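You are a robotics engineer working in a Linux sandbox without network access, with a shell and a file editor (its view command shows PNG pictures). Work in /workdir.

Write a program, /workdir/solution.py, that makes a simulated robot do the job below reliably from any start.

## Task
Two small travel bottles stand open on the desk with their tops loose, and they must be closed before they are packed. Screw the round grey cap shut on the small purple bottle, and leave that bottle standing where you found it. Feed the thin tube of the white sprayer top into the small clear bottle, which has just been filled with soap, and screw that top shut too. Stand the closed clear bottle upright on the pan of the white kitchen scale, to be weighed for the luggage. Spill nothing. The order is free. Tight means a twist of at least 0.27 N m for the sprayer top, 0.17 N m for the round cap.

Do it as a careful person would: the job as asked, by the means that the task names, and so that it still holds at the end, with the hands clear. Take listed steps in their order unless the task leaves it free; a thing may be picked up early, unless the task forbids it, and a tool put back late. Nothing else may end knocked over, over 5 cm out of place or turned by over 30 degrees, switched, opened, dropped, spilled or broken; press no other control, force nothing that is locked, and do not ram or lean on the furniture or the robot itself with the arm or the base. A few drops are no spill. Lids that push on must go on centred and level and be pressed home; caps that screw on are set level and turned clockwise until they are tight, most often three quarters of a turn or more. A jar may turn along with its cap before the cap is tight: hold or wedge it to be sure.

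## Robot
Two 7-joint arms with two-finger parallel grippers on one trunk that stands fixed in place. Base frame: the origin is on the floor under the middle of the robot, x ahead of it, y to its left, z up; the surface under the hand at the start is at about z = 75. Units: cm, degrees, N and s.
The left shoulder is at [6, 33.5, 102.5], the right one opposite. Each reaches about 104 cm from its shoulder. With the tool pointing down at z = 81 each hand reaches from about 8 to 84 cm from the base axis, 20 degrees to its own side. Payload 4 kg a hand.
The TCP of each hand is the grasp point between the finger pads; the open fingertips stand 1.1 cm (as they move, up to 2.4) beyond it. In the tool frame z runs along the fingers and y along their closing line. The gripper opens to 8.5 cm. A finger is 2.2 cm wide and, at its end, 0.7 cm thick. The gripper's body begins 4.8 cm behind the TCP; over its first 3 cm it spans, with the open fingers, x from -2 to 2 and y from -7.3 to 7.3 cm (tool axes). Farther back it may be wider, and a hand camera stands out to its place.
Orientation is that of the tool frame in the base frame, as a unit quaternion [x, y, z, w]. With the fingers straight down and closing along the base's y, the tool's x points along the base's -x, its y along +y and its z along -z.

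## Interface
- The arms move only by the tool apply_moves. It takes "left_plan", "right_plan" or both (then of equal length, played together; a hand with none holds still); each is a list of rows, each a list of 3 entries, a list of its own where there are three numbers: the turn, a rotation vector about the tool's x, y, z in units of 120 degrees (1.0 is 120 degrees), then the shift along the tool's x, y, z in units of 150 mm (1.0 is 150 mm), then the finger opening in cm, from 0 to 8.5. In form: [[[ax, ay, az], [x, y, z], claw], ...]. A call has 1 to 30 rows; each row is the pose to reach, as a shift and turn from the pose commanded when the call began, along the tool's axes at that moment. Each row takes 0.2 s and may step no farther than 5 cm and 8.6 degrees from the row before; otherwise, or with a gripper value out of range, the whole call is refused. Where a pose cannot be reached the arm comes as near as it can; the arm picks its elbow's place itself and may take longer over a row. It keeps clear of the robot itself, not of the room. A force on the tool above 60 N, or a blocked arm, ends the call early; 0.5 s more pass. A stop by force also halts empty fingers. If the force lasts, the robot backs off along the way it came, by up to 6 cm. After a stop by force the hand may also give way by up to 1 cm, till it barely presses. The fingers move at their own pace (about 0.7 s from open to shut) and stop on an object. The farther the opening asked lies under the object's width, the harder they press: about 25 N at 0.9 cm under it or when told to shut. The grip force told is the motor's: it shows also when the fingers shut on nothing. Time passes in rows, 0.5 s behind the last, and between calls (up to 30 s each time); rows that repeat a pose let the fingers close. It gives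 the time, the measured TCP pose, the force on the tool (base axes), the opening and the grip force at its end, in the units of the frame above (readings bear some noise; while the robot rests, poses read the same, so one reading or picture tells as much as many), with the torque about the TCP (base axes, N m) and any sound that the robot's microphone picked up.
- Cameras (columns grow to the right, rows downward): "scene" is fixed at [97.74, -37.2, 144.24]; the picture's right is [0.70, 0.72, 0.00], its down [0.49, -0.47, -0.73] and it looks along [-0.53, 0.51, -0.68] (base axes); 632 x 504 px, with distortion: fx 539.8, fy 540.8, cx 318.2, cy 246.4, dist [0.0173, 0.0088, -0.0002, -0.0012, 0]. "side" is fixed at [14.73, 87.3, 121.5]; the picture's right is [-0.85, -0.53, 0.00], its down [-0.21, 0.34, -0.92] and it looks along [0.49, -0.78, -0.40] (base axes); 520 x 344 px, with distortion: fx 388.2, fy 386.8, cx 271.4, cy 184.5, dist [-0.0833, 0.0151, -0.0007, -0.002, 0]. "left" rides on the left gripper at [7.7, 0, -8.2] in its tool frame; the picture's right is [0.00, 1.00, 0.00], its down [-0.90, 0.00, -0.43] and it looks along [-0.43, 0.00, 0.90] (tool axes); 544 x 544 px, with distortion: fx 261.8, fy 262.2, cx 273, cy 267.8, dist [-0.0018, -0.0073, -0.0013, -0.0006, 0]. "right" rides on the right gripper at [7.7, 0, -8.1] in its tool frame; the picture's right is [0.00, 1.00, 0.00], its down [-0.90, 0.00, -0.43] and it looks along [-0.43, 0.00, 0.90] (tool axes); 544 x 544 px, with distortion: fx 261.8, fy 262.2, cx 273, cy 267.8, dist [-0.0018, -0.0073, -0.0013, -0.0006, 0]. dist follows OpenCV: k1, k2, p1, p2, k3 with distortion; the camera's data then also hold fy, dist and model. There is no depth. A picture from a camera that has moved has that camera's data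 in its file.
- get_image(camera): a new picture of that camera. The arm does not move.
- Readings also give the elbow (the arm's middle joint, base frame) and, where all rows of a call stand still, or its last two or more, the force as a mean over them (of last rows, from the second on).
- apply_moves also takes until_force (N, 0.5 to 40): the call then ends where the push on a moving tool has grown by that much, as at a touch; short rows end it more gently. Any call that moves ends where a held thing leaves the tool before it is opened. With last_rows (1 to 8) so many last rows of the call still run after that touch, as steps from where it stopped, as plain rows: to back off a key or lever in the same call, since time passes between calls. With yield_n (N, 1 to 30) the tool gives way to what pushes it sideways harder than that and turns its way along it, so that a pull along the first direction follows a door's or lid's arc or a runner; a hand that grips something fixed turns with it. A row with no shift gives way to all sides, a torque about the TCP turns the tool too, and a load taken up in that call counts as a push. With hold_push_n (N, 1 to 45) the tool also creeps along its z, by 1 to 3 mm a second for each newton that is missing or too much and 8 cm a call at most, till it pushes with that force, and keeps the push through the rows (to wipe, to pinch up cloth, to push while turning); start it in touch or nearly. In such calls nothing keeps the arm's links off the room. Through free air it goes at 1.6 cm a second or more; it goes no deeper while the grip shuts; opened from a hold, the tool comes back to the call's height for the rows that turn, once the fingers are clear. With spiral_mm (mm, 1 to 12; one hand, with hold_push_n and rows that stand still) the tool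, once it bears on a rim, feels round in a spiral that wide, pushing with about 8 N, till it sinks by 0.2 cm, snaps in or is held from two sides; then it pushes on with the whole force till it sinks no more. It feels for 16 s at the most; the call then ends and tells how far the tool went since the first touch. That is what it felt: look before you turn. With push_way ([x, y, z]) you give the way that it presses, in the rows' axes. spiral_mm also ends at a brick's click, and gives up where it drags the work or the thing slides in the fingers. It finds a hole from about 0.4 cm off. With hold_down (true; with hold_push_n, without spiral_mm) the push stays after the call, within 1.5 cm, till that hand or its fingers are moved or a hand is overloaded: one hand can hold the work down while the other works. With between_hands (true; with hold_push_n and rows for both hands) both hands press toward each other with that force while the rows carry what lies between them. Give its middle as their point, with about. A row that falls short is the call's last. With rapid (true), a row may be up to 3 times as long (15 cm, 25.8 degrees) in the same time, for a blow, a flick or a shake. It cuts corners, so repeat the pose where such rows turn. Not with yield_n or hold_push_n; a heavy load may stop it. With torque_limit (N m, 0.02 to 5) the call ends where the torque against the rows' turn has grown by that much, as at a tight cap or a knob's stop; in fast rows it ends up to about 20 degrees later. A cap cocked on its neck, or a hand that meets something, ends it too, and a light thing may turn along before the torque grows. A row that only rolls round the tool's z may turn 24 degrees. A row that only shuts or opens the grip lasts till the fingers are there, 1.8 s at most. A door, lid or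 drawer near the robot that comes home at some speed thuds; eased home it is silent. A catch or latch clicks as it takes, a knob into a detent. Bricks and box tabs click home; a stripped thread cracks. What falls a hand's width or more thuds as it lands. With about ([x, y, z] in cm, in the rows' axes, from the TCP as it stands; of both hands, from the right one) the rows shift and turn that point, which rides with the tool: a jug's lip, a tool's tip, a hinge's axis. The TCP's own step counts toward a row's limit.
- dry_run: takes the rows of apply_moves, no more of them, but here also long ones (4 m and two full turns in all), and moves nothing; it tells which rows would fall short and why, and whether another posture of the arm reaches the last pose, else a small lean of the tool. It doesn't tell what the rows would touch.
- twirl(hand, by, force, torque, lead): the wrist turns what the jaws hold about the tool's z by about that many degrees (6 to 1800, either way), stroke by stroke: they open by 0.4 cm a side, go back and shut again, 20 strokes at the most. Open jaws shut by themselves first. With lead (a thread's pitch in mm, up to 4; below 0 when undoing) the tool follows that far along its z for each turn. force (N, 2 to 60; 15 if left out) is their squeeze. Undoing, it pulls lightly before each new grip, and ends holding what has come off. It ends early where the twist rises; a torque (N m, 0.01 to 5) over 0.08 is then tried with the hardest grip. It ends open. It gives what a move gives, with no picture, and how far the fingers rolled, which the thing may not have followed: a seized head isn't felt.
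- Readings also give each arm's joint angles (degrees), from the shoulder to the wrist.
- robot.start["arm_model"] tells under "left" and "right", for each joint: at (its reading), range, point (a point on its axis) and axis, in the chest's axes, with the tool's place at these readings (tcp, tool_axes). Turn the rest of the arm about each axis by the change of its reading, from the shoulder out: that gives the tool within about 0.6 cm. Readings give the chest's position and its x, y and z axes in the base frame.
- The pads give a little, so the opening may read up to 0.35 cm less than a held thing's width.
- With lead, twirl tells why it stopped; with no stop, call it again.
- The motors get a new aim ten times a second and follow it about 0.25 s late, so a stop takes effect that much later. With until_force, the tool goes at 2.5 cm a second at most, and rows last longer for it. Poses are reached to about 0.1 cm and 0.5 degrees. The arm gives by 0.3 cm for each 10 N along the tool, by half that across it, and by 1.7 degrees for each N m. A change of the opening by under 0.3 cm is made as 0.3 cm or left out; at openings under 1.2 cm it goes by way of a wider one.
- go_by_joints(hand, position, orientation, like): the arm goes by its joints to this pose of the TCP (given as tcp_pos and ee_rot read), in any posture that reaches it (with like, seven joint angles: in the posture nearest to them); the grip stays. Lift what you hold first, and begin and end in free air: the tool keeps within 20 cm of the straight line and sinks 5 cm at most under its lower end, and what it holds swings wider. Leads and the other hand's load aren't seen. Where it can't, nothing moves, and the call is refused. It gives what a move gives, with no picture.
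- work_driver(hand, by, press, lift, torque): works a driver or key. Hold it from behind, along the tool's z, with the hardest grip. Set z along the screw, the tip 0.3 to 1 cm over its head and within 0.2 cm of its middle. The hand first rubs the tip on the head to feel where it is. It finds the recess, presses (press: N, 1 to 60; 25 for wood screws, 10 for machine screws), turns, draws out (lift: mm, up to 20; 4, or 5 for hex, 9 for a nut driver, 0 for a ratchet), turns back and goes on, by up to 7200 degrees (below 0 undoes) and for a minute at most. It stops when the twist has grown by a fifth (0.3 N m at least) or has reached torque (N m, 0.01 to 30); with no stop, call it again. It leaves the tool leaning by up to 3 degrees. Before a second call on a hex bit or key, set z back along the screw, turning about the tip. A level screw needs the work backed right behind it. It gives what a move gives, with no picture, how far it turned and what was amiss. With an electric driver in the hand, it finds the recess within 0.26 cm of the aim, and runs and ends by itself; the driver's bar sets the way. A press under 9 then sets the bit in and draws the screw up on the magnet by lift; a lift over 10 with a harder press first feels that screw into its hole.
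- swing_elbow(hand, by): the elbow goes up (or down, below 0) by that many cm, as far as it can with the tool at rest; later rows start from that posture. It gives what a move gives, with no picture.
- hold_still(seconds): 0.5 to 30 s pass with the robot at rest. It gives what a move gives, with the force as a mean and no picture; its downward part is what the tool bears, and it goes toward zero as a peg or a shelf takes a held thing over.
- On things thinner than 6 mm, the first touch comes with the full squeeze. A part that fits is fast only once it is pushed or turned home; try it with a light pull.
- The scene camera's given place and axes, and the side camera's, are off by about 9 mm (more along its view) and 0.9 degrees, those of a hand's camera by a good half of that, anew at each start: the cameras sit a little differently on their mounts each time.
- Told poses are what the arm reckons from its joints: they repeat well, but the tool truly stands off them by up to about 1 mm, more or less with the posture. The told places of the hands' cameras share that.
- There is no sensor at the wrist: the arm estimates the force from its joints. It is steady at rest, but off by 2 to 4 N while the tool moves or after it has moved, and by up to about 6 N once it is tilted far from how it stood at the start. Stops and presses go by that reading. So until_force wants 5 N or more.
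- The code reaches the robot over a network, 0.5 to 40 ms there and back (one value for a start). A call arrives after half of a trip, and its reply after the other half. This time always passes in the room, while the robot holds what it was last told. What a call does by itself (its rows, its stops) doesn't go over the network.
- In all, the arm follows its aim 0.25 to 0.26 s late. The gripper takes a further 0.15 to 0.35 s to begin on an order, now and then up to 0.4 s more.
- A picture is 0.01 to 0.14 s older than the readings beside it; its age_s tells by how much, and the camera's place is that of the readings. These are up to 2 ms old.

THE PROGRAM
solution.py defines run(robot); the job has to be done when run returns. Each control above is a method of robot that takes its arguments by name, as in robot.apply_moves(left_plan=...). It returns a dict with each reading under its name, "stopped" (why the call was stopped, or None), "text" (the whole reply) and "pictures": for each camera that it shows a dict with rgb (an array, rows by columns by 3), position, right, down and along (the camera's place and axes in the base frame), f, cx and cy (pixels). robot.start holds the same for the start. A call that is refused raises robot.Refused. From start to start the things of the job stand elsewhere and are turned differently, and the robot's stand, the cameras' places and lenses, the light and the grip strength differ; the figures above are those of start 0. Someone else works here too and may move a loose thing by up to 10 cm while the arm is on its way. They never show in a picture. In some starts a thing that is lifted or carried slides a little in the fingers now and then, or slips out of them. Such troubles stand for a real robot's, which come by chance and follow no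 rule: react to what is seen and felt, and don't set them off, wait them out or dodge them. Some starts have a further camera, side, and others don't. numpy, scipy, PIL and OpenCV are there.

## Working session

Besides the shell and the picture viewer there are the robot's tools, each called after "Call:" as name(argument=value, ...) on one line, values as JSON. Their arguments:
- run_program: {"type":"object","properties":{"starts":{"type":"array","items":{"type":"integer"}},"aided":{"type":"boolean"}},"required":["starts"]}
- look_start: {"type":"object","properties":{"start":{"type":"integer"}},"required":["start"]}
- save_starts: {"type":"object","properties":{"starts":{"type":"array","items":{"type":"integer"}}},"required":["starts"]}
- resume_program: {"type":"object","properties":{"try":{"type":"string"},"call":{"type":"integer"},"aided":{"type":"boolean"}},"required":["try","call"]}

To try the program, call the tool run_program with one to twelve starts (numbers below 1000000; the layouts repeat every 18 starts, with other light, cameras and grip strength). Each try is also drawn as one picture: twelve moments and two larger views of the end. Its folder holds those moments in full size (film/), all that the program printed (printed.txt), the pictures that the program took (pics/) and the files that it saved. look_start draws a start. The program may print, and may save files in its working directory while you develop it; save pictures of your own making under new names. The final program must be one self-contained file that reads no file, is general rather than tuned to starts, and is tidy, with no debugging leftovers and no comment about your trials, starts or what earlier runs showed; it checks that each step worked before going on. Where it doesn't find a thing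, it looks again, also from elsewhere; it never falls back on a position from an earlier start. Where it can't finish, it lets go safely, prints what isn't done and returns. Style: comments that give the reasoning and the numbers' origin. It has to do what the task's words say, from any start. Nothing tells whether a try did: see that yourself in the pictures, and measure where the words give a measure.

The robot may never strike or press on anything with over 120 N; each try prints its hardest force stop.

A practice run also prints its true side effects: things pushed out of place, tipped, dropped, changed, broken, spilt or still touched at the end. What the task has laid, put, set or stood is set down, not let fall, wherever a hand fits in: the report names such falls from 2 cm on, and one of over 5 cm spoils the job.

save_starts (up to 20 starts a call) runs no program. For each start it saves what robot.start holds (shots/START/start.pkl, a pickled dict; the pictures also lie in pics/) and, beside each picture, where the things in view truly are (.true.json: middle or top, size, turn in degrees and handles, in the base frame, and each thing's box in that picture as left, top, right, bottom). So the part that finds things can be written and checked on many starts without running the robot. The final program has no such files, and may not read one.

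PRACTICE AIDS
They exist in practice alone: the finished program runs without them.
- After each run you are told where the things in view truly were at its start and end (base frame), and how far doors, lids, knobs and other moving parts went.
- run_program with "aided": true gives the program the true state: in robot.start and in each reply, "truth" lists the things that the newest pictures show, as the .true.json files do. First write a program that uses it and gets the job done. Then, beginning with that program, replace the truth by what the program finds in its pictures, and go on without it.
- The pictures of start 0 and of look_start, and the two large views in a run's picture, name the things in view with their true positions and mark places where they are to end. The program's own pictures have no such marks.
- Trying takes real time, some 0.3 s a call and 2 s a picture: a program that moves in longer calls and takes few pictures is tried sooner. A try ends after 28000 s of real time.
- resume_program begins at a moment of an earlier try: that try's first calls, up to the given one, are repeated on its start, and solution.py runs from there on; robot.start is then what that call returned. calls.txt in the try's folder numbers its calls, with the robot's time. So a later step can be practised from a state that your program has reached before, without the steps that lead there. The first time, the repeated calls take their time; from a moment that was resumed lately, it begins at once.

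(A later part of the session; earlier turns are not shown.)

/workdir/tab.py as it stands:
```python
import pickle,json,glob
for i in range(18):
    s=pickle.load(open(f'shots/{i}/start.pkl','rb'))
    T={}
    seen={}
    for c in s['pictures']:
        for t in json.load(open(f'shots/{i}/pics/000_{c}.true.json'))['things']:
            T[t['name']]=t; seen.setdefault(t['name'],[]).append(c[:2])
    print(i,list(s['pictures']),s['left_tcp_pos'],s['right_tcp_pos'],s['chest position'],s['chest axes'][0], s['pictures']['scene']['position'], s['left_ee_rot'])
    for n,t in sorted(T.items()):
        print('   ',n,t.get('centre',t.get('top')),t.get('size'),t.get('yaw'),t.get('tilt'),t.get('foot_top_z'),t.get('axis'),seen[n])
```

```bash
cd /workdir && ls && ls dev runs && cat dev/base.py dev/kin.py dev/e10.py
```

```text
dev
pics
runs
shots
solution.py
start0
tab.py
dev:
base.py
e1.py
e10.py
e2.py
e3.py
e4.py
e5.py
e6.py
e7.py
e8.py
e9.py
kin.py
mont.py

runs:
002_start0
003_start0
004_start0
005_start0
006_start0
007_start0
008_start0
009_start0
010_start0
011_start0
012_start0
013_start1
013_start10
013_start11
013_start12
013_start14
013_start15
013_start16
013_start2
013_start3
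013_start4
013_start5
013_start9
import numpy as np, cv2, pickle, time, builtins
def print(*a):
    with open("log.txt","a") as f: builtins.print(*a,file=f)
from scipy.spatial.transform import Rotation as Rot

def unit(v):
    v=np.asarray(v,float); return v/np.linalg.norm(v)
def tool_axes(az,pitch,flip=False):
    """z points along azimuth az, pitch deg below level; camera (tool x) on the upper side unless flip"""
    a,p=np.radians([az,pitch])
    h=np.array([np.cos(a),np.sin(a),0]); u=np.array([0,0,1.])
    z=np.cos(p)*h-np.sin(p)*u; x=np.sin(p)*h+np.cos(p)*u
    if flip: x=-x
    return np.column_stack([x,np.cross(z,x),z])
class Bot:
    def __init__(s,robot):
        s.r=robot; s.last=robot.start; s.claw={h:min(8.5,robot.start[h+'_opening']) for h in('left','right')}; s.n=0
    def pose(s,h):
        return np.array(s.last[h+'_tcp_pos']),Rot.from_quat(s.last[h+'_ee_rot']).as_matrix()
    def rows(s,h,p,R,claw=None,step=4.5,turn=8.0,n=None):
        p0,R0=s.pose(h); d=R0.T@(np.array(p)-p0); w=Rot.from_matrix(R0.T@R).as_rotvec(degrees=True)
        n=n or max(1,int(np.ceil(max(np.linalg.norm(d)/step,np.linalg.norm(w)/turn))))
        c=s.claw[h] if claw is None else claw
        return [[list(w*k/n/120),list(d*k/n/15),c] for k in range(1,n+1)]
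    def move(s,h,p,R=None,claw=None,step=4.5,turn=8.0,**kw):
        if R is None: R=s.pose(h)[1]
        if claw is not None: s.claw[h]=claw
        while True:
            rows=s.rows(h,p,R,claw,step,turn)
            t=time.time()
            s.last=s.r.apply_moves(**{h+'_plan':rows[:30]},**kw)
            if len(rows)<=30 or s.last['stopped']: break
        e=np.linalg.norm(s.pose(h)[0]-p)
        print('move',h,np.round(p,1),'err %.2f'%e,'stop',s.last['stopped'],'F',s.last[h+'_wrist_force'],'q',s.last[h+'_joint angles'],'t',s.last['t'])
        return s.last
    def grip(s,h,c):
        s.claw[h]=c
        s.last=s.r.apply_moves(**{h+'_plan':[[[0,0,0],[0,0,0],c]]})
        print('grip',h,c,'->',s.last[h+'_opening'],s.last[h+'_finger_force'],s.last[h+'_wrist_force'])
    def joints(s,h,p,R,like=None):
        kw={} if like is None else {'like':[float(x) for x in like]}
        s.last=s.r.go_by_joints(hand=h,position=[float(x) for x in p],orientation=[float(x) for x in Rot.from_matrix(R).as_quat()],**kw)
        print('joints',h,s.last[h+'_tcp_pos'],s.last[h+'_joint angles'],s.last['stopped'],s.last['t'])
    def pic(s,c,name=None):
        r=s.r.get_image(camera=c); p=r['pictures'][c]
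        s.n+=1; name=name or f'{s.n:02d}'
        cv2.imwrite(f'my_{name}_{c}.png',p['rgb'][:,:,::-1])
        pickle.dump(r,open(f'my_{name}_{c}.pkl','wb'))
        if 'truth' in r: s.truth={t['name']:t for t in (r['truth']['things'] if isinstance(r['truth'],dict) else r['truth'])}
        return p
CAM_P=np.array([7.7,0,-8.15]); CAM_A=np.radians(25.5)
CAM_R=np.column_stack([[0,1,0],[-np.cos(CAM_A),0,-np.sin(CAM_A)],[-np.sin(CAM_A),0,np.cos(CAM_A)]])
def view_pose(target,az,down,dist):
    """tool pose with the camera dist from target, looking along az, down degrees below level"""
    R=tool_axes(az,down-25.5); c=np.array(target)-dist*(R@CAM_R[:,2]); return c-R@CAM_P,R
def project(p,X):
    X=np.asarray(X,float)-p['position']; x=X@p['right']; y=X@p['down']; z=X@p['along']
    x=x/z;y=y/z; k1,k2,p1,p2,k3=p.get('dist',np.zeros(5)); r2=x*x+y*y; g=1+k1*r2+k2*r2**2+k3*r2**3
    return np.stack([p['f']*(x*g+2*p1*x*y+p2*(r2+2*x*x))+p['cx'],p.get('fy',p['f'])*(y*g+p1*(r2+2*y*y)+2*p2*x*y)+p['cy']],-1)
def ray(p,uv):
    K=np.array([[p['f'],0,p['cx']],[0,p.get('fy',p['f']),p['cy']],[0,0,1]])
    n=cv2.undistortPoints(np.asarray(uv,float).reshape(-1,1,2),K,np.array(p['dist'],float)).reshape(-1,2)
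    return n[:,:1]*p['right']+n[:,1:]*p['down']+p['along']
class Arm:
    def __init__(s,start,h):
        m=start['arm_model'][h]; s.h=h
        C=np.array(start['chest axes']).T; c=np.array(start['chest position'])
        s.at=np.array(m['at']); s.lim=np.array(m['range'])
        s.pt=np.array(m['point'])@C.T+c; s.ax=np.array([unit(C@a) for a in np.array(m['axis'])])
        s.tcp=C@np.array(m['tcp'])+c; s.R=Rot.from_matrix(C@np.array(m['tool_axes']).T).as_matrix()
    def fk(s,q):
        R=np.eye(3); t=np.zeros(3); P=[];A=[]
        for i in range(7):
            P.append(R@s.pt[i]+t); A.append(R@s.ax[i])
            Ri=cv2.Rodrigues(s.ax[i]*np.radians(q[i]-s.at[i]))[0]
            t=t+R@(s.pt[i]-Ri@s.pt[i]); R=R@Ri
        return R@s.tcp+t,R@s.R,np.array(P),np.array(A)
    def ik(s,p,R,q0,it=80):
        q=np.array(q0,float)
        for k in range(it):
            t,Q,P,A=s.fk(q)
            e=np.r_[p-t,30*cv2.Rodrigues(R@Q.T)[0].ravel()]
            J=np.vstack([np.cross(A,t-P).T,30*A.T])
            Ji=J.T@np.linalg.inv(J@J.T+4*np.eye(6))
            # elbow up
            g=np.zeros(7); g[:3]=np.cross(A[:3],P[3]-P[:3])[:,2]
            d=Ji@e+(np.eye(7)-np.linalg.pinv(J)@J)@g*0.01*(k<it-15)
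            d=d/max(1,np.abs(d).max()/0.3)
            q=np.clip(q+np.degrees(d),s.lim[:,0]+3,s.lim[:,1]-3)
        return q,np.linalg.norm(e)
    def best(s,p,R,near):
        out=[]
        for q5 in(-120,0,120):
          for q6 in(-50,50):
            for q7 in(-120,0,120):
                q,e=s.ik(np.array(p,float),R,[0,40,0,90,q5,q6,q7],50)
                if e<0.2: out.append((np.abs(q-near).sum()+3*np.maximum(0,np.abs(q[[4,6]])-120).sum(),tuple(q)))
        return np.array(min(out)[1]) if out else None
def goj(b,h,p,R):
    a=Arm(b.r.start,h); q=a.best(p,R,np.array(b.last[h+'_joint angles'])); print('want',np.round(q))
    b.joints(h,p,R,q)
def tr(b,*names):
    T={t['name']:t for t in b.last.get('truth',[])}
    for n in names:
        if n in T: print('    ',n,T[n]['centre'],T[n].get('yaw'),T[n].get('tilt'))
def rz(a): return Rot.from_euler('z',a,degrees=True).as_matrix()
def brief(b,h):
    l=b.last; print('  ',h,'p',l[h+'_tcp_pos'],'F',l[h+'_wrist_force'],'T',l[h+'_wrist_torque'],'open',l[h+'_opening'],l[h+'_finger_force'],'stop',l['stopped'],[x for x in l['text'].split('\n') if not x.startswith(('left','right','chest','t:'))])
def yaw(b,h):
    R=b.pose(h)[1]; return np.degrees(np.arctan2(R[1,0],R[0,0]))
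def st(b,top,hold,name,bot,tag=''):
    l=b.last; T={t['name']:t for t in l.get('truth',[])}; c=T.get(name,{}); o=T.get(bot,{})
    ex=[x for x in l['text'].split('\n') if not x.startswith(('left','right','chest','t:'))]
    print(tag,'yaw %.0f z %.2f Fz %.1f Tz %.2f g %.1f/%.2f| hold Tz %.2f Fz %.1f| cap'%(yaw(b,top),l[top+'_tcp_pos'][2],l[top+'_wrist_force'][2],l[top+'_wrist_torque'][2],l[top+'_finger_force'],l[top+'_opening'],l[hold+'_wrist_torque'][2],l[hold+'_wrist_force'][2]),c.get('centre'),c.get('yaw'),c.get('tilt'),'bot',o.get('yaw'),' '.join(ex)[:200])
def run(robot):
    b=Bot(robot); t0=time.time()
    A={h:Arm(robot.start,h) for h in('left','right')}
    def both(goal):
        paths={}
        for h in goal:
            q0=np.array(b.last[h+'_joint angles']); q1,e=A[h].ik(np.array(goal[h][0],float),goal[h][1],[0,30,0,100,0,30,0],60)
            paths[h]=(q0,q1)
        n=int(max(np.abs(q1-q0).max() for q0,q1 in paths.values())/6.5)+3
        k=0
        while k<n:
            m=min(n,k+30); kw={}
            for h,(q0,q1) in paths.items():
                p0,R0=b.pose(h); rows=[]
                for j in range(k+1,m+1):
                    p,R,_,_=A[h].fk(q0+(q1-q0)*j/n)
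                    rows.append([list(Rot.from_matrix(R0.T@R).as_rotvec(degrees=True)/120),list(R0.T@(p-p0)/15),8.5])
                kw[h+'_plan']=rows
            b.last=robot.apply_moves(**kw); k=m
        for h in goal: print(h,np.round(paths[h][1]),b.last[h+'_joint angles'],b.last[h+'_tcp_pos'],b.last['t'],round(time.time()-t0,1))
    def pics(name,cams):
        for c in cams:
            r=robot.get_image(camera=c); p=r['pictures'][c]
            pickle.dump(dict(pic=p,cam=c,read={k:v for k,v in b.last.items() if k not in('pictures','text')},truth=r.get('truth')),open(f'v_{name}_{c}.pkl','wb'))
        print('pics',round(time.time()-t0,1))
    both({'left':([40,24,97],tool_axes(0,60)),'right':([40,-19,97],tool_axes(0,60))}); pics('near',['left','right','scene'])
    both({'left':([52,20,92],tool_axes(0,60)),'right':([52,-19,92],tool_axes(0,60))}); pics('mid',['left','right'])
    both({'left':([65,14,90],tool_axes(0,60)),'right':([65,-19,90],tool_axes(0,60))}); pics('far',['left','right'])
```

```bash
cd /workdir && python tab.py; cat dev/mont.py; ls runs/013_start1 runs/013_start1/pics
```

```text
0 ['scene', 'right', 'left', 'side'] [41.23, 20.33, 110.96] [44.75, -10.51, 106.47] [-0.01, -0.01, 102.47] [1.0, -0.0002, 0.0] [ 97.74 -37.2  144.24] [0.001, 1.0, 0.0, 0.0]
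    clear sprayer hood [66.5, -2.1, 76.1] [2.0, 1.9, 2.4] -24.0 97 [74.6, 77.6] None ['sc', 'ri', 'le', 'si']
    cooling lotion bottle [61.6, 26.1, 78.7] [3.2, 3.2, 7.5] -15.0 0 [75.0, 82.5] None ['sc', 'ri', 'le', 'si']
    kitchen scale pan [59.8, 47.2, 76.8] [14.6, 14.0] -90.0 None None None ['sc', 'ri', 'le', 'si']
    kitchen scale tare button [49.4, 41.7, 76.9] None None None None [0.0, 0.0, -1.0] ['sc', 'ri', 'le', 'si']
    round cap [52.0, -7.0, 76.5] [3.1, 3.0, 3.1] -90.0 0 [75.0, 78.1] None ['sc', 'ri', 'le', 'si']
    sprayer button [66.5, -2.2, 76.1] None None None None [0.56, 0.82, 0.12] ['sc', 'ri', 'le', 'si']
    sprayer top [69.1, 1.7, 76.6] [2.5, 2.4, 7.9] -24.0 97 [74.5, 78.8] None ['sc', 'ri', 'le', 'si']
    travel spray bottle [71.3, -15.9, 78.9] [2.9, 2.9, 7.8] -140.0 0 [75.0, 82.8] None ['sc', 'ri', 'le', 'si']
1 ['scene', 'right', 'left', 'side'] [40.49, 21.85, 109.5] [43.18, -15.82, 105.5] [0.0, -0.0, 102.5] [1.0, 0.0, 0.0] [103.27 -43.9  137.14] [0.0, 1.0, 0.0, 0.0]
    clear sprayer hood [71.5, -2.1, 76.1] [2.0, 1.9, 2.4] -24.0 97 [74.6, 77.6] None ['sc', 'ri', 'le', 'si']
    cooling lotion bottle [68.8, 9.7, 78.7] [3.2, 3.2, 7.5] 44.0 0 [75.0, 82.5] None ['sc', 'ri', 'le', 'si']
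    kitchen scale [63.0, 36.8, 75.9] [17.0, 22.0, 1.8] -90.0 0 [75.0, 76.8] None ['sc', 'ri', 'le', 'si']
    kitchen scale pan [64.8, 36.8, 76.8] [14.6, 14.0] -90.0 None None None ['sc', 'ri', 'le', 'si']
    kitchen scale tare button [54.4, 31.3, 76.9] None None None None [0.0, 0.0, -1.0] ['sc', 'ri', 'le', 'si']
    round cap [57.0, -7.0, 76.5] [3.1, 3.0, 3.1] -90.0 0 [75.0, 78.1] None ['sc', 'ri', 'le', 'si']
    sprayer button [71.5, -2.2, 76.1] None None None None [0.56, 0.82, 0.12] ['sc', 'ri', 'le', 'si']
    sprayer top [74.1, 1.7, 76.6] [2.5, 2.4, 7.9] -24.0 97 [74.5, 78.8] None ['sc', 'ri', 'le', 'si']
    travel spray bottle [86.1, -8.6, 78.9] [2.9, 2.9, 7.8] -11.0 0 [75.0, 82.8] None ['sc', 'ri', 'le', 'si']
2 ['scene', 'right', 'left', 'side'] [44.48, 11.89, 110.5] [40.46, -21.8, 110.72] [-0.02, 0.02, 102.48] [1.0, -0.0002, 0.0] [ 84.98 -31.52 157.47] [-0.001, 1.0, -0.001, 0.001]
    clear sprayer hood [66.5, -2.1, 76.1] [2.0, 1.9, 2.4] -24.0 97 [74.6, 77.6] None ['sc', 'ri', 'le', 'si']
    cooling lotion bottle [43.4, 3.9, 78.7] [3.2, 3.2, 7.5] -97.0 0 [75.0, 82.5] None ['sc', 'ri', 'le', 'si']
    kitchen scale [58.0, 15.9, 75.9] [17.0, 22.0, 1.8] -90.0 0 [75.0, 76.8] None ['sc', 'ri', 'le', 'si']
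    kitchen scale pan [59.8, 15.9, 76.8] [14.6, 14.0] -90.0 None None None ['sc', 'ri', 'le', 'si']
    kitchen scale tare button [49.4, 10.4, 76.9] None None None None [0.0, 0.0, -1.0] ['sc', 'ri', 'le', 'si']
    round cap [52.0, -7.0, 76.5] [3.1, 3.0, 3.1] -90.0 0 [75.0, 78.1] None ['sc', 'ri', 'le', 'si']
    sprayer button [66.5, -2.2, 76.1] None None None None [0.56, 0.82, 0.12] ['sc', 'ri', 'le', 'si']
    sprayer top [69.1, 1.7, 76.6] [2.5, 2.4, 7.9] -24.0 97 [74.5, 78.8] None ['sc', 'ri', 'le', 'si']
    travel spray bottle [76.7, -12.1, 78.9] [2.9, 2.9, 7.8] -172.0 0 [75.0, 82.8] None ['sc', 'ri', 'le', 'si']
3 ['scene', 'right', 'left', 'side'] [44.68, 10.95, 106.02] [45.55, -29.59, 106.77] [-0.02, 0.01, 102.47] [1.0, -0.0002, 0.0] [ 84.02  42.91 146.31] [0.0, 1.0, 0.0, 0.0]
    clear sprayer hood [66.5, -12.1, 76.1] [2.0, 1.9, 2.4] -24.0 97 [74.6, 77.6] None ['sc', 'ri', 'le', 'si']
    cooling lotion bottle [44.5, -7.9, 78.7] [3.2, 3.2, 7.5] -68.0 0 [75.0, 82.5] None ['sc', 'ri', 'le', 'si']
    kitchen scale [58.0, 5.3, 75.9] [17.0, 22.0, 1.8] -90.0 0 [75.0, 76.8] None ['sc', 'ri', 'le', 'si']
    kitchen scale pan [59.8, 5.3, 76.8] [14.6, 14.0] -90.0 None None None ['sc', 'ri', 'le', 'si']
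    kitchen scale tare button [49.4, -0.2, 76.9] None None None None [0.0, 0.0, -1.0] ['sc', 'ri', 'le', 'si']
    round cap [52.0, -17.0, 76.5] [3.1, 3.0, 3.1] -90.0 0 [75.0, 78.1] None ['sc', 'ri', 'le', 'si']
    sprayer button [66.5, -12.2, 76.1] None None None None [0.56, 0.82, 0.12] ['sc', 'ri', 'le', 'si']
    sprayer top [69.1, -8.3, 76.6] [2.5, 2.4, 7.9] -24.0 97 [74.5, 78.8] None ['sc', 'ri', 'le', 'si']
    travel spray bottle [81.2, 1.4, 78.9] [2.9, 2.9, 7.8] 166.0 0 [75.0, 82.8] None ['sc', 'ri', 'le', 'si']
4 ['scene', 'right', 'left', 'side'] [45.07, 9.15, 107.68] [41.69, -34.9, 110.99] [0.0, -0.0, 102.47] [1.0, -0.0002, 0.0] [ 92.22  -1.66 151.86] [-0.001, 1.0, -0.001, 0.0]
    clear sprayer hood [61.5, -12.1, 76.1] [2.0, 1.9, 2.4] -24.0 97 [74.6, 77.6] None ['sc', 'ri', 'le', 'si']
    cooling lotion bottle [36.9, -27.7, 78.7] [3.2, 3.2, 7.5] 77.0 0 [75.0, 82.5] None ['sc', 'ri', 'le', 'si']
    kitchen scale [53.0, 1.5, 75.9] [17.0, 22.0, 1.8] -90.0 0 [75.0, 76.8] None ['sc', 'ri', 'le', 'si']
    kitchen scale pan [54.8, 1.5, 76.8] [14.6, 14.0] -90.0 None None None ['sc', 'ri', 'le', 'si']
    kitchen scale tare button [44.4, -4.0, 76.9] None None None None [0.0, 0.0, -1.0] ['sc', 'ri', 'le', 'si']
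    round cap [47.0, -17.0, 76.5] [3.1, 3.0, 3.1] -90.0 0 [75.0, 78.1] None ['sc', 'ri', 'le', 'si']
    sprayer button [61.5, -12.2, 76.1] None None None None [0.56, 0.82, 0.12] ['sc', 'ri', 'le', 'si']
    sprayer top [64.1, -8.3, 76.6] [2.5, 2.4, 7.9] -24.0 97 [74.5, 78.8] None ['sc', 'ri', 'le', 'si']
    travel spray bottle [70.2, -5.6, 78.9] [2.9, 2.9, 7.8] 4.0 0 [75.0, 82.8] None ['sc', 'ri', 'le', 'si']
5 ['scene', 'right', 'left', 'side'] [54.19, 3.34, 107.74] [47.27, -40.71, 102.28] [-0.01, 0.01, 102.48] [1.0, -0.0002, 0.0] [104.5    7.63 148.79] [0.0, 1.0, 0.0, 0.0]
    clear sprayer hood [66.5, -12.1, 76.1] [2.0, 1.9, 2.4] -24.0 97 [74.6, 77.6] None ['sc', 'ri', 'le', 'si']
    cooling lotion bottle [44.5, -17.6, 78.7] [3.2, 3.2, 7.5] 137.0 0 [75.0, 82.5] None ['sc', 'ri', 'le', 'si']
    kitchen scale [58.0, 5.1, 75.9] [17.0, 22.0, 1.8] -90.0 0 [75.0, 76.8] None ['sc', 'ri', 'le', 'si']
    kitchen scale pan [59.8, 5.1, 76.8] [14.6, 14.0] -90.0 None None None ['sc', 'ri', 'le', 'si']
    kitchen scale tare button [49.4, -0.4, 76.9] None None None None [0.0, 0.0, -1.0] ['sc', 'ri', 'le', 'si']
    round cap [52.0, -17.0, 76.5] [3.1, 3.0, 3.1] -90.0 0 [75.0, 78.1] None ['sc', 'ri', 'le', 'si']
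    sprayer button [66.5, -12.2, 76.1] None None None None [0.56, 0.82, 0.12] ['sc', 'ri', 'le', 'si']
    sprayer top [69.1, -8.3, 76.6] [2.5, 2.4, 7.9] -24.0 97 [74.5, 78.8] None ['sc', 'ri', 'le', 'si']
    travel spray bottle [77.5, -29.3, 78.9] [2.9, 2.9, 7.8] 139.0 0 [75.0, 82.8] None ['sc', 'ri', 'le', 'si']
6 ['scene', 'right', 'left', 'side'] [50.77, 19.39, 102.82] [50.24, -20.82, 103.14] [-0.0, 0.0, 102.49] [1.0, -0.0002, 0.0] [ 95.1   51.3  159.36] [0.0, 1.0, 0.0, 0.0]
    clear sprayer hood [71.5, -7.1, 76.1] [2.0, 1.9, 2.4] -24.0 97 [74.6, 77.6] None ['sc', 'ri', 'le', 'si']
    cooling lotion bottle [68.0, 5.6, 78.7] [3.2, 3.2, 7.5] -70.0 0 [75.0, 82.5] None ['sc', 'ri', 'le', 'si']
    kitchen scale [63.0, 40.9, 75.9] [17.0, 22.0, 1.8] -90.0 0 [75.0, 76.8] None ['sc', 'ri', 'le', 'si']
    kitchen scale pan [64.8, 40.9, 76.8] [14.6, 14.0] -90.0 None None None ['sc', 'ri', 'le', 'si']
    kitchen scale tare button [54.4, 35.4, 76.9] None None None None [0.0, 0.0, -1.0] ['sc', 'ri', 'le', 'si']
    right desk drawer [64.0, -5.3, 64.9] None None None None [-1.0, 0.0, 0.0] ['sc', 'ri', 'le', 'si']
    round cap [57.0, -12.0, 76.5] [3.1, 3.0, 3.1] -90.0 0 [75.0, 78.1] None ['sc', 'ri', 'le', 'si']
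    sprayer button [71.5, -7.2, 76.1] None None None None [0.56, 0.82, 0.12] ['sc', 'ri', 'le', 'si']
    sprayer top [74.1, -3.3, 76.6] [2.5, 2.4, 7.9] -24.0 97 [74.5, 78.8] None ['sc', 'ri', 'le', 'si']
    travel spray bottle [76.5, -15.9, 78.9] [2.9, 2.9, 7.8] 142.0 0 [75.0, 82.8] None ['sc', 'ri', 'le', 'si']
7 ['scene', 'right', 'left', 'side'] [50.71, 19.55, 103.54] [50.63, -19.74, 101.98] [-0.0, -0.01, 102.49] [1.0, -0.0002, 0.0] [100.32  -5.8  157.03] [0.0, 1.0, 0.0, 0.0]
    clear sprayer hood [66.5, -2.1, 76.1] [2.0, 1.9, 2.4] -24.0 97 [74.6, 77.6] None ['sc', 'ri', 'le', 'si']
    cooling lotion bottle [45.4, 11.0, 78.7] [3.2, 3.2, 7.5] 105.0 0 [75.0, 82.5] None ['sc', 'ri', 'le', 'si']
    crumpled tissue [82.2, 31.9, 75.7] None None None None None ['sc', 'ri', 'le', 'si']
    hand soap bottle collar [93.4, -19.3, 83.6] [3.3, 3.2, 15.6] -132.0 0 [75.8, 91.4] None ['sc', 'ri', 'le', 'si']
    hand soap pump [92.6, -18.6, 93.7] None None None None [0.0, 0.0, -1.0] ['sc', 'ri', 'le', 'si']
    kitchen scale [58.0, 38.1, 75.9] [17.0, 22.0, 1.8] -90.0 0 [75.0, 76.8] None ['sc', 'ri', 'le', 'si']
    kitchen scale pan [59.8, 38.1, 76.8] [14.6, 14.0] -90.0 None None None ['sc', 'ri', 'le', 'si']
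    kitchen scale tare button [49.4, 32.6, 76.9] None None None None [0.0, 0.0, -1.0] ['sc', 'ri', 'le', 'si']
    right desk drawer [59.0, -0.3, 64.9] None None None None [-1.0, 0.0, 0.0] ['sc', 'ri', 'le', 'si']
    round cap [52.0, -7.0, 76.5] [3.1, 3.0, 3.1] -90.0 0 [75.0, 78.1] None ['sc', 'ri', 'le', 'si']
    sprayer button [66.5, -2.2, 76.1] None None None None [0.56, 0.82, 0.12] ['sc', 'ri', 'le', 'si']
    sprayer top [69.1, 1.7, 76.6] [2.5, 2.4, 7.9] -24.0 97 [74.5, 78.8] None ['sc', 'ri', 'le', 'si']
    travel spray bottle [78.2, -6.2, 78.9] [2.9, 2.9, 7.8] 57.0 0 [75.0, 82.8] None ['sc', 'ri', 'le', 'si']
8 ['scene', 'right', 'left', 'side'] [40.36, 21.98, 110.89] [48.8, -23.87, 103.7] [-0.01, -0.01, 102.49] [1.0, -0.0002, 0.0] [ 93.4  -31.2  149.75] [0.001, 1.0, 0.0, 0.0]
    clear sprayer hood [71.5, -7.1, 76.1] [2.0, 1.9, 2.4] -24.0 97 [74.6, 77.6] None ['sc', 'ri', 'le', 'si']
    cooling lotion bottle [49.2, 9.6, 78.7] [3.2, 3.2, 7.5] 38.0 0 [75.0, 82.5] None ['sc', 'ri', 'le', 'si']
    kitchen scale [58.9, 24.0, 75.9] [17.0, 22.0, 1.8] -90.0 0 [75.0, 76.8] None ['sc', 'ri', 'le', 'si']
    kitchen scale pan [60.7, 24.0, 76.8] [14.6, 14.0] -90.0 None None None ['sc', 'ri', 'le', 'si']
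    kitchen scale tare button [50.3, 18.5, 76.9] None None None None [0.0, 0.0, -1.0] ['sc', 'ri', 'le', 'si']
    round cap [57.0, -12.0, 76.5] [3.1, 3.0, 3.1] -90.0 0 [75.0, 78.1] None ['sc', 'ri', 'le', 'si']
    sprayer button [71.5, -7.2, 76.1] None None None None [0.56, 0.82, 0.12] ['sc', 'ri', 'le', 'si']
    sprayer top [74.1, -3.3, 76.6] [2.5, 2.4, 7.9] -24.0 97 [74.5, 78.8] None ['sc', 'ri', 'le', 'si']
    travel spray bottle [80.4, -0.2, 78.9] [2.9, 2.9, 7.8] 158.0 0 [75.0, 82.8] None ['sc', 'ri', 'le', 'si']
9 ['scene', 'right', 'left', 'side'] [51.47, 17.4, 103.41] [42.7, -17.18, 107.41] [0.02, -0.0, 102.47] [1.0, -0.0002, 0.0] [101.4  -45.77 138.33] [-0.002, 1.0, -0.001, -0.001]
    clear sprayer hood [71.5, -7.1, 76.1] [2.0, 1.9, 2.4] -24.0 97 [74.6, 77.6] None ['sc', 'ri', 'le', 'si']
    cooling lotion bottle [62.5, 6.3, 78.7] [3.2, 3.2, 7.5] 104.0 0 [75.0, 82.5] None ['sc', 'ri', 'le', 'si']
    kitchen scale [53.2, 24.0, 75.9] [17.0, 22.0, 1.8] -90.0 0 [75.0, 76.8] None ['sc', 'ri', 'le', 'si']
    kitchen scale pan [55.0, 24.0, 76.8] [14.6, 14.0] -90.0 None None None ['sc', 'ri', 'le', 'si']
    kitchen scale tare button [44.6, 18.5, 76.9] None None None None [0.0, 0.0, -1.0] ['sc', 'ri', 'le', 'si']
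    round cap [57.0, -12.0, 76.5] [3.1, 3.0, 3.1] -90.0 0 [75.0, 78.1] None ['sc', 'ri', 'le', 'si']
    sprayer button [71.5, -7.2, 76.1] None None None None [0.56, 0.82, 0.12] ['sc', 'ri', 'le', 'si']
    sprayer top [74.1, -3.3, 76.6] [2.5, 2.4, 7.9] -24.0 97 [74.5, 78.8] None ['sc', 'ri', 'le', 'si']
    travel spray bottle [90.4, 1.7, 78.9] [2.9, 2.9, 7.8] 91.0 0 [75.0, 82.8] None ['sc', 'ri', 'le', 'si']
10 ['scene', 'right', 'left', 'side'] [45.0, 9.53, 110.44] [42.82, -33.53, 105.64] [-0.0, 0.0, 102.48] [1.0, -0.0002, 0.0] [ 80.24 -57.62 147.52] [0.0, 1.0, 0.0, 0.0]
    clear sprayer hood [66.5, -7.1, 76.1] [2.0, 1.9, 2.4] -24.0 97 [74.6, 77.6] None ['sc', 'ri', 'le', 'si']
    cooling lotion bottle [58.1, -31.5, 78.7] [3.2, 3.2, 7.5] 142.0 0 [75.0, 82.5] None ['sc', 'ri', 'le', 'si']
    kitchen scale [58.0, 10.8, 75.9] [17.0, 22.0, 1.8] -90.0 0 [75.0, 76.8] None ['sc', 'ri', 'le', 'si']
    kitchen scale pan [59.8, 10.8, 76.8] [14.6, 14.0] -90.0 None None None ['sc', 'ri', 'le', 'si']
    kitchen scale tare button [49.4, 5.3, 76.9] None None None None [0.0, 0.0, -1.0] ['sc', 'ri', 'le', 'si']
    round cap [52.0, -12.0, 76.5] [3.1, 3.0, 3.1] -90.0 0 [75.0, 78.1] None ['sc', 'ri', 'le', 'si']
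    sprayer button [66.5, -7.2, 76.1] None None None None [0.56, 0.82, 0.12] ['sc', 'ri', 'le', 'si']
    sprayer top [69.1, -3.3, 76.6] [2.5, 2.4, 7.9] -24.0 97 [74.5, 78.8] None ['sc', 'ri', 'le', 'si']
    travel spray bottle [78.5, -7.6, 78.9] [2.9, 2.9, 7.8] 138.0 0 [75.0, 82.8] None ['sc', 'ri', 'le', 'si']
11 ['scene', 'right', 'left', 'side'] [43.26, 15.69, 105.57] [40.7, -21.32, 108.41] [-0.02, 0.01, 102.47] [1.0, -0.0002, 0.0] [105.71 -58.48 133.82] [0.001, 1.0, 0.001, 0.0]
    clear sprayer hood [71.5, -2.1, 76.1] [2.0, 1.9, 2.4] -24.0 97 [74.6, 77.6] None ['sc', 'ri', 'le', 'si']
    cooling lotion bottle [63.2, -29.3, 78.7] [3.2, 3.2, 7.5] 14.0 0 [75.0, 82.5] None ['sc', 'ri', 'le', 'si']
    kitchen scale [63.0, 10.1, 75.9] [17.0, 22.0, 1.8] -90.0 0 [75.0, 76.8] None ['sc', 'ri', 'le', 'si']
    kitchen scale pan [64.8, 10.1, 76.8] [14.6, 14.0] -90.0 None None None ['sc', 'ri', 'le', 'si']
    kitchen scale tare button [54.4, 4.6, 76.9] None None None None [0.0, 0.0, -1.0] ['sc', 'ri', 'le', 'si']
    round cap [57.0, -7.0, 76.5] [3.1, 3.0, 3.1] -90.0 0 [75.0, 78.1] None ['sc', 'ri', 'le', 'si']
    sprayer button [71.5, -2.2, 76.1] None None None None [0.56, 0.82, 0.12] ['sc', 'ri', 'le', 'si']
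    sprayer top [74.1, 1.7, 76.6] [2.5, 2.4, 7.9] -24.0 97 [74.5, 78.8] None ['sc', 'ri', 'le', 'si']
    travel spray bottle [80.6, 18.8, 78.9] [2.9, 2.9, 7.8] 91.0 0 [75.0, 82.8] None ['sc', 'ri', 'le', 'si']
12 ['scene', 'right', 'left', 'side'] [49.54, 31.45, 103.19] [43.42, -15.1, 110.47] [-0.01, 0.02, 102.49] [1.0, -0.0002, 0.0] [101.64   4.62 152.29] [0.0, 1.0, 0.0, 0.001]
    clear sprayer hood [61.5, -2.1, 76.1] [2.0, 1.9, 2.4] -24.0 97 [74.6, 77.6] None ['sc', 'ri', 'le', 'si']
    cooling lotion bottle [51.9, 14.8, 78.7] [3.2, 3.2, 7.5] 130.0 0 [75.0, 82.5] None ['sc', 'ri', 'le', 'si']
    crumpled tissue [77.2, 31.9, 75.7] None None None None None ['sc', 'ri', 'le', 'si']
    kitchen scale [42.9, 29.0, 75.9] [17.0, 22.0, 1.8] -90.0 0 [75.0, 76.8] None ['sc', 'ri', 'le', 'si']
    kitchen scale pan [44.7, 29.0, 76.8] [14.6, 14.0] -90.0 None None None ['sc', 'ri', 'le', 'si']
    kitchen scale tare button [34.3, 23.5, 76.9] None None None None [0.0, 0.0, -1.0] ['sc', 'ri', 'le', 'si']
    round cap [47.0, -7.0, 76.5] [3.1, 3.0, 3.1] -90.0 0 [75.0, 78.1] None ['sc', 'ri', 'le', 'si']
    sprayer button [61.5, -2.2, 76.1] None None None None [0.56, 0.82, 0.12] ['sc', 'ri', 'le', 'si']
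    sprayer top [64.1, 1.7, 76.6] [2.5, 2.4, 7.9] -24.0 97 [74.5, 78.8] None ['sc', 'ri', 'le', 'si']
    tissue [75.8, 52.9, 75.4] None None None None None ['sc', 'ri', 'le', 'si']
    travel spray bottle [76.6, 5.4, 78.9] [2.9, 2.9, 7.8] -104.0 0 [75.0, 82.8] None ['sc', 'ri', 'le', 'si']
13 ['scene', 'right', 'left', 'side'] [41.45, 19.91, 108.96] [43.42, -15.01, 107.92] [-0.0, -0.0, 102.48] [1.0, -0.0002, 0.0] [107.89 -35.78 140.49] [0.0, 1.0, 0.0, 0.0]
    clear sprayer hood [71.5, -7.1, 76.1] [2.0, 1.9, 2.4] -24.0 97 [74.6, 77.6] None ['sc', 'ri', 'le', 'si']
    cooling lotion bottle [66.9, 28.1, 78.7] [3.2, 3.2, 7.5] -141.0 0 [75.0, 82.5] None ['sc', 'ri', 'le', 'si']
    kitchen scale [63.0, 40.4, 75.9] [17.0, 22.0, 1.8] -90.0 0 [75.0, 76.8] None ['sc', 'ri', 'le', 'si']
    kitchen scale pan [64.8, 40.4, 76.8] [14.6, 14.0] -90.0 None None None ['sc', 'ri', 'le', 'si']
    kitchen scale tare button [54.4, 34.9, 76.9] None None None None [0.0, 0.0, -1.0] ['sc', 'ri', 'le', 'si']
    round cap [57.0, -12.0, 76.5] [3.1, 3.0, 3.1] -90.0 0 [75.0, 78.1] None ['sc', 'ri', 'le', 'si']
    sprayer button [71.5, -7.2, 76.1] None None None None [0.56, 0.82, 0.12] ['sc', 'ri', 'le', 'si']
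    sprayer top [74.1, -3.3, 76.6] [2.5, 2.4, 7.9] -24.0 97 [74.5, 78.8] None ['sc', 'ri', 'le', 'si']
    travel spray bottle [78.9, -11.2, 78.9] [2.9, 2.9, 7.8] -41.0 0 [75.0, 82.8] None ['sc', 'ri', 'le', 'si']
14 ['scene', 'right', 'left', 'side'] [45.5, 6.7, 106.48] [52.34, -47.93, 103.39] [-0.02, -0.0, 102.51] [1.0, -0.0002, 0.0] [ 98.78  40.67 136.11] [0.0, 1.0, 0.0, 0.0]
    clear sprayer hood [68.0, -19.0, 76.1] [2.0, 1.9, 2.4] -67.0 96 [74.7, 77.5] None ['sc', 'ri', 'le', 'si']
    cooling lotion bottle [62.7, -18.2, 78.7] [3.2, 3.2, 7.5] -78.0 0 [75.0, 82.5] None ['sc', 'ri', 'le', 'si']
    kitchen scale [58.0, 10.1, 75.9] [17.0, 22.0, 1.8] -90.0 0 [75.0, 76.8] None ['sc', 'ri', 'le', 'si']
    kitchen scale pan [59.8, 10.1, 76.8] [14.6, 14.0] -90.0 None None None ['sc', 'ri', 'le', 'si']
    kitchen scale tare button [49.4, 4.6, 76.9] None None None None [0.0, 0.0, -1.0] ['sc', 'ri', 'le', 'si']
    round cap [52.0, -17.0, 76.5] [3.1, 3.0, 3.1] -90.0 0 [75.0, 78.1] None ['sc', 'ri', 'le', 'si']
    sprayer button [68.1, -19.0, 76.1] None None None None [-0.93, -0.34, 0.1] ['sc', 'ri', 'le', 'si']
    sprayer top [63.7, -20.6, 76.5] [2.5, 2.4, 7.9] -67.0 96 [74.5, 78.5] None ['sc', 'ri', 'le', 'si']
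    travel spray bottle [74.6, -29.0, 78.9] [2.9, 2.9, 7.8] -109.0 0 [75.0, 82.8] None ['sc', 'ri', 'le', 'si']
15 ['scene', 'right', 'left', 'side'] [50.43, 20.16, 101.12] [42.09, -18.75, 108.51] [-0.0, -0.0, 102.47] [1.0, -0.0002, 0.0] [108.3   34.2  148.05] [0.001, 1.0, 0.0, -0.001]
    clear sprayer hood [71.5, -7.1, 76.1] [2.0, 1.9, 2.4] -24.0 97 [74.6, 77.6] None ['sc', 'ri', 'le', 'si']
    cooling lotion bottle [66.6, 2.3, 78.7] [3.2, 3.2, 7.5] -90.0 0 [75.0, 82.5] None ['sc', 'ri', 'le', 'si']
    kitchen scale [63.0, 13.7, 75.9] [17.0, 22.0, 1.8] -90.0 0 [75.0, 76.8] None ['sc', 'ri', 'le', 'si']
    kitchen scale pan [64.8, 13.7, 76.8] [14.6, 14.0] -90.0 None None None ['sc', 'ri', 'le', 'si']
    kitchen scale tare button [54.4, 8.2, 76.9] None None None None [0.0, 0.0, -1.0] ['sc', 'ri', 'le', 'si']
    round cap [57.0, -12.0, 76.5] [3.1, 3.0, 3.1] -90.0 0 [75.0, 78.1] None ['sc', 'ri', 'le', 'si']
    sprayer button [71.5, -7.2, 76.1] None None None None [0.56, 0.82, 0.12] ['sc', 'ri', 'le', 'si']
    sprayer top [74.1, -3.3, 76.6] [2.5, 2.4, 7.9] -24.0 97 [74.5, 78.8] None ['sc', 'ri', 'le', 'si']
    travel spray bottle [86.6, -11.3, 78.9] [2.9, 2.9, 7.8] -173.0 0 [75.0, 82.8] None ['sc', 'ri', 'le', 'si']
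16 ['scene', 'right', 'left', 'side'] [45.91, 29.06, 107.41] [51.64, -16.91, 103.19] [-0.02, 0.01, 102.49] [1.0, -0.0002, 0.0] [103.37 -20.22 143.15] [0.002, 1.0, 0.001, 0.0]
    clear sprayer hood [66.5, -7.1, 76.1] [2.0, 1.9, 2.4] -24.0 97 [74.6, 77.6] None ['sc', 'ri', 'le', 'si']
    cooling lotion bottle [41.9, 24.3, 78.7] [3.2, 3.2, 7.5] 98.0 0 [75.0, 82.5] None ['sc', 'ri', 'le', 'si']
    hand soap bottle collar [93.4, -24.3, 83.6] [3.3, 3.2, 15.6] -132.0 0 [75.8, 91.4] None ['sc', 'ri', 'le', 'si']
    hand soap pump [92.6, -23.6, 93.7] None None None None [0.0, 0.0, -1.0] ['sc', 'ri', 'le', 'si']
    kitchen scale [58.0, 39.2, 75.9] [17.0, 22.0, 1.8] -90.0 0 [75.0, 76.8] None ['sc', 'ri', 'le', 'si']
    kitchen scale pan [59.8, 39.2, 76.8] [14.6, 14.0] -90.0 None None None ['sc', 'ri', 'le', 'si']
    kitchen scale tare button [49.4, 33.7, 76.9] None None None None [0.0, 0.0, -1.0] ['sc', 'ri', 'le', 'si']
    right desk drawer [59.0, -5.3, 64.9] None None None None [-1.0, 0.0, 0.0] ['sc', 'ri', 'le', 'si']
    round cap [52.0, -12.0, 76.5] [3.1, 3.0, 3.1] -90.0 0 [75.0, 78.1] None ['sc', 'ri', 'le', 'si']
    sprayer button [66.5, -7.2, 76.1] None None None None [0.56, 0.82, 0.12] ['sc', 'ri', 'le', 'si']
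    sprayer top [69.1, -3.3, 76.6] [2.5, 2.4, 7.9] -24.0 97 [74.5, 78.8] None ['sc', 'ri', 'le', 'si']
    travel spray bottle [70.1, 7.5, 78.9] [2.9, 2.9, 7.8] -62.0 0 [75.0, 82.8] None ['sc', 'ri', 'le', 'si']
17 ['scene', 'right', 'left', 'side'] [41.91, 18.83, 108.09] [50.04, -21.14, 101.21] [0.0, 0.0, 102.47] [1.0, -0.0002, 0.0] [ 92.5   48.13 145.94] [0.001, 1.0, 0.0, 0.0]
    clear sprayer hood [66.5, -7.1, 76.1] [2.0, 1.9, 2.4] -24.0 97 [74.6, 77.6] None ['sc', 'ri', 'le', 'si']
    cooling lotion bottle [42.8, 19.9, 78.7] [3.2, 3.2, 7.5] 51.0 0 [75.0, 82.5] None ['sc', 'ri', 'le', 'si']
    hand soap pump [92.6, -23.6, 93.7] None None None None [0.0, 0.0, -1.0] ['sc', 'ri', 'le', 'si']
    kitchen scale [58.0, 30.3, 75.9] [17.0, 22.0, 1.8] -90.0 0 [75.0, 76.8] None ['sc', 'ri', 'le', 'si']
    kitchen scale pan [59.8, 30.3, 76.8] [14.6, 14.0] -90.0 None None None ['sc', 'ri', 'le', 'si']
    kitchen scale tare button [49.4, 24.8, 76.9] None None None None [0.0, 0.0, -1.0] ['sc', 'ri', 'le', 'si']
    right desk drawer [59.0, -5.3, 64.9] None None None None [-1.0, 0.0, 0.0] ['sc', 'ri', 'le', 'si']
    round cap [52.0, -12.0, 76.5] [3.1, 3.0, 3.1] -90.0 0 [75.0, 78.1] None ['sc', 'ri', 'le', 'si']
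    sprayer button [66.5, -7.2, 76.1] None None None None [0.56, 0.82, 0.12] ['sc', 'ri', 'le', 'si']
    sprayer top [69.1, -3.3, 76.6] [2.5, 2.4, 7.9] -24.0 97 [74.5, 78.8] None ['sc', 'ri', 'le', 'si']
    travel spray bottle [74.6, -5.6, 78.9] [2.9, 2.9, 7.8] -100.0 0 [75.0, 82.8] None ['sc', 'ri', 'le', 'si']
import sys,cv2,numpy as np
def mont(ims,out,cols=3,size=None):
    ims=[cv2.imread(i) if isinstance(i,str) else i for i in ims]
    H=max(i.shape[0] for i in ims); W=max(i.shape[1] for i in ims)
    rows=(len(ims)+cols-1)//cols
    M=np.zeros((H*rows,W*cols,3),np.uint8)
    for k,i in enumerate(ims):
        r,c=divmod(k,cols); M[r*H:r*H+i.shape[0],c*W:c*W+i.shape[1]]=i
    if size: M=cv2.resize(M,None,fx=size,fy=size,interpolation=cv2.INTER_CUBIC if size>1 else cv2.INTER_AREA)
    cv2.imwrite(out,M)
if __name__=='__main__':
    mont(sys.argv[3:],sys.argv[1],int(sys.argv[2]))
runs/013_start1:
calls.txt
film
film.png
log.txt
pics
printed.txt
solution.py
v_far_left.pkl
v_far_right.pkl
v_mid_left.pkl
v_mid_right.pkl
v_near_left.pkl
v_near_right.pkl
v_near_scene.pkl

runs/013_start1/pics:
000_left.json
000_left.png
000_right.json
000_right.png
000_scene.json
000_scene.png
000_side.json
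000_side.png
004_left.json
004_left.png
005_right.json
005_right.png
006_scene.json
006_scene.png
008_left.json
008_left.png
009_right.json
009_right.png
012_left.json
012_left.png
013_right.json
013_right.png
```

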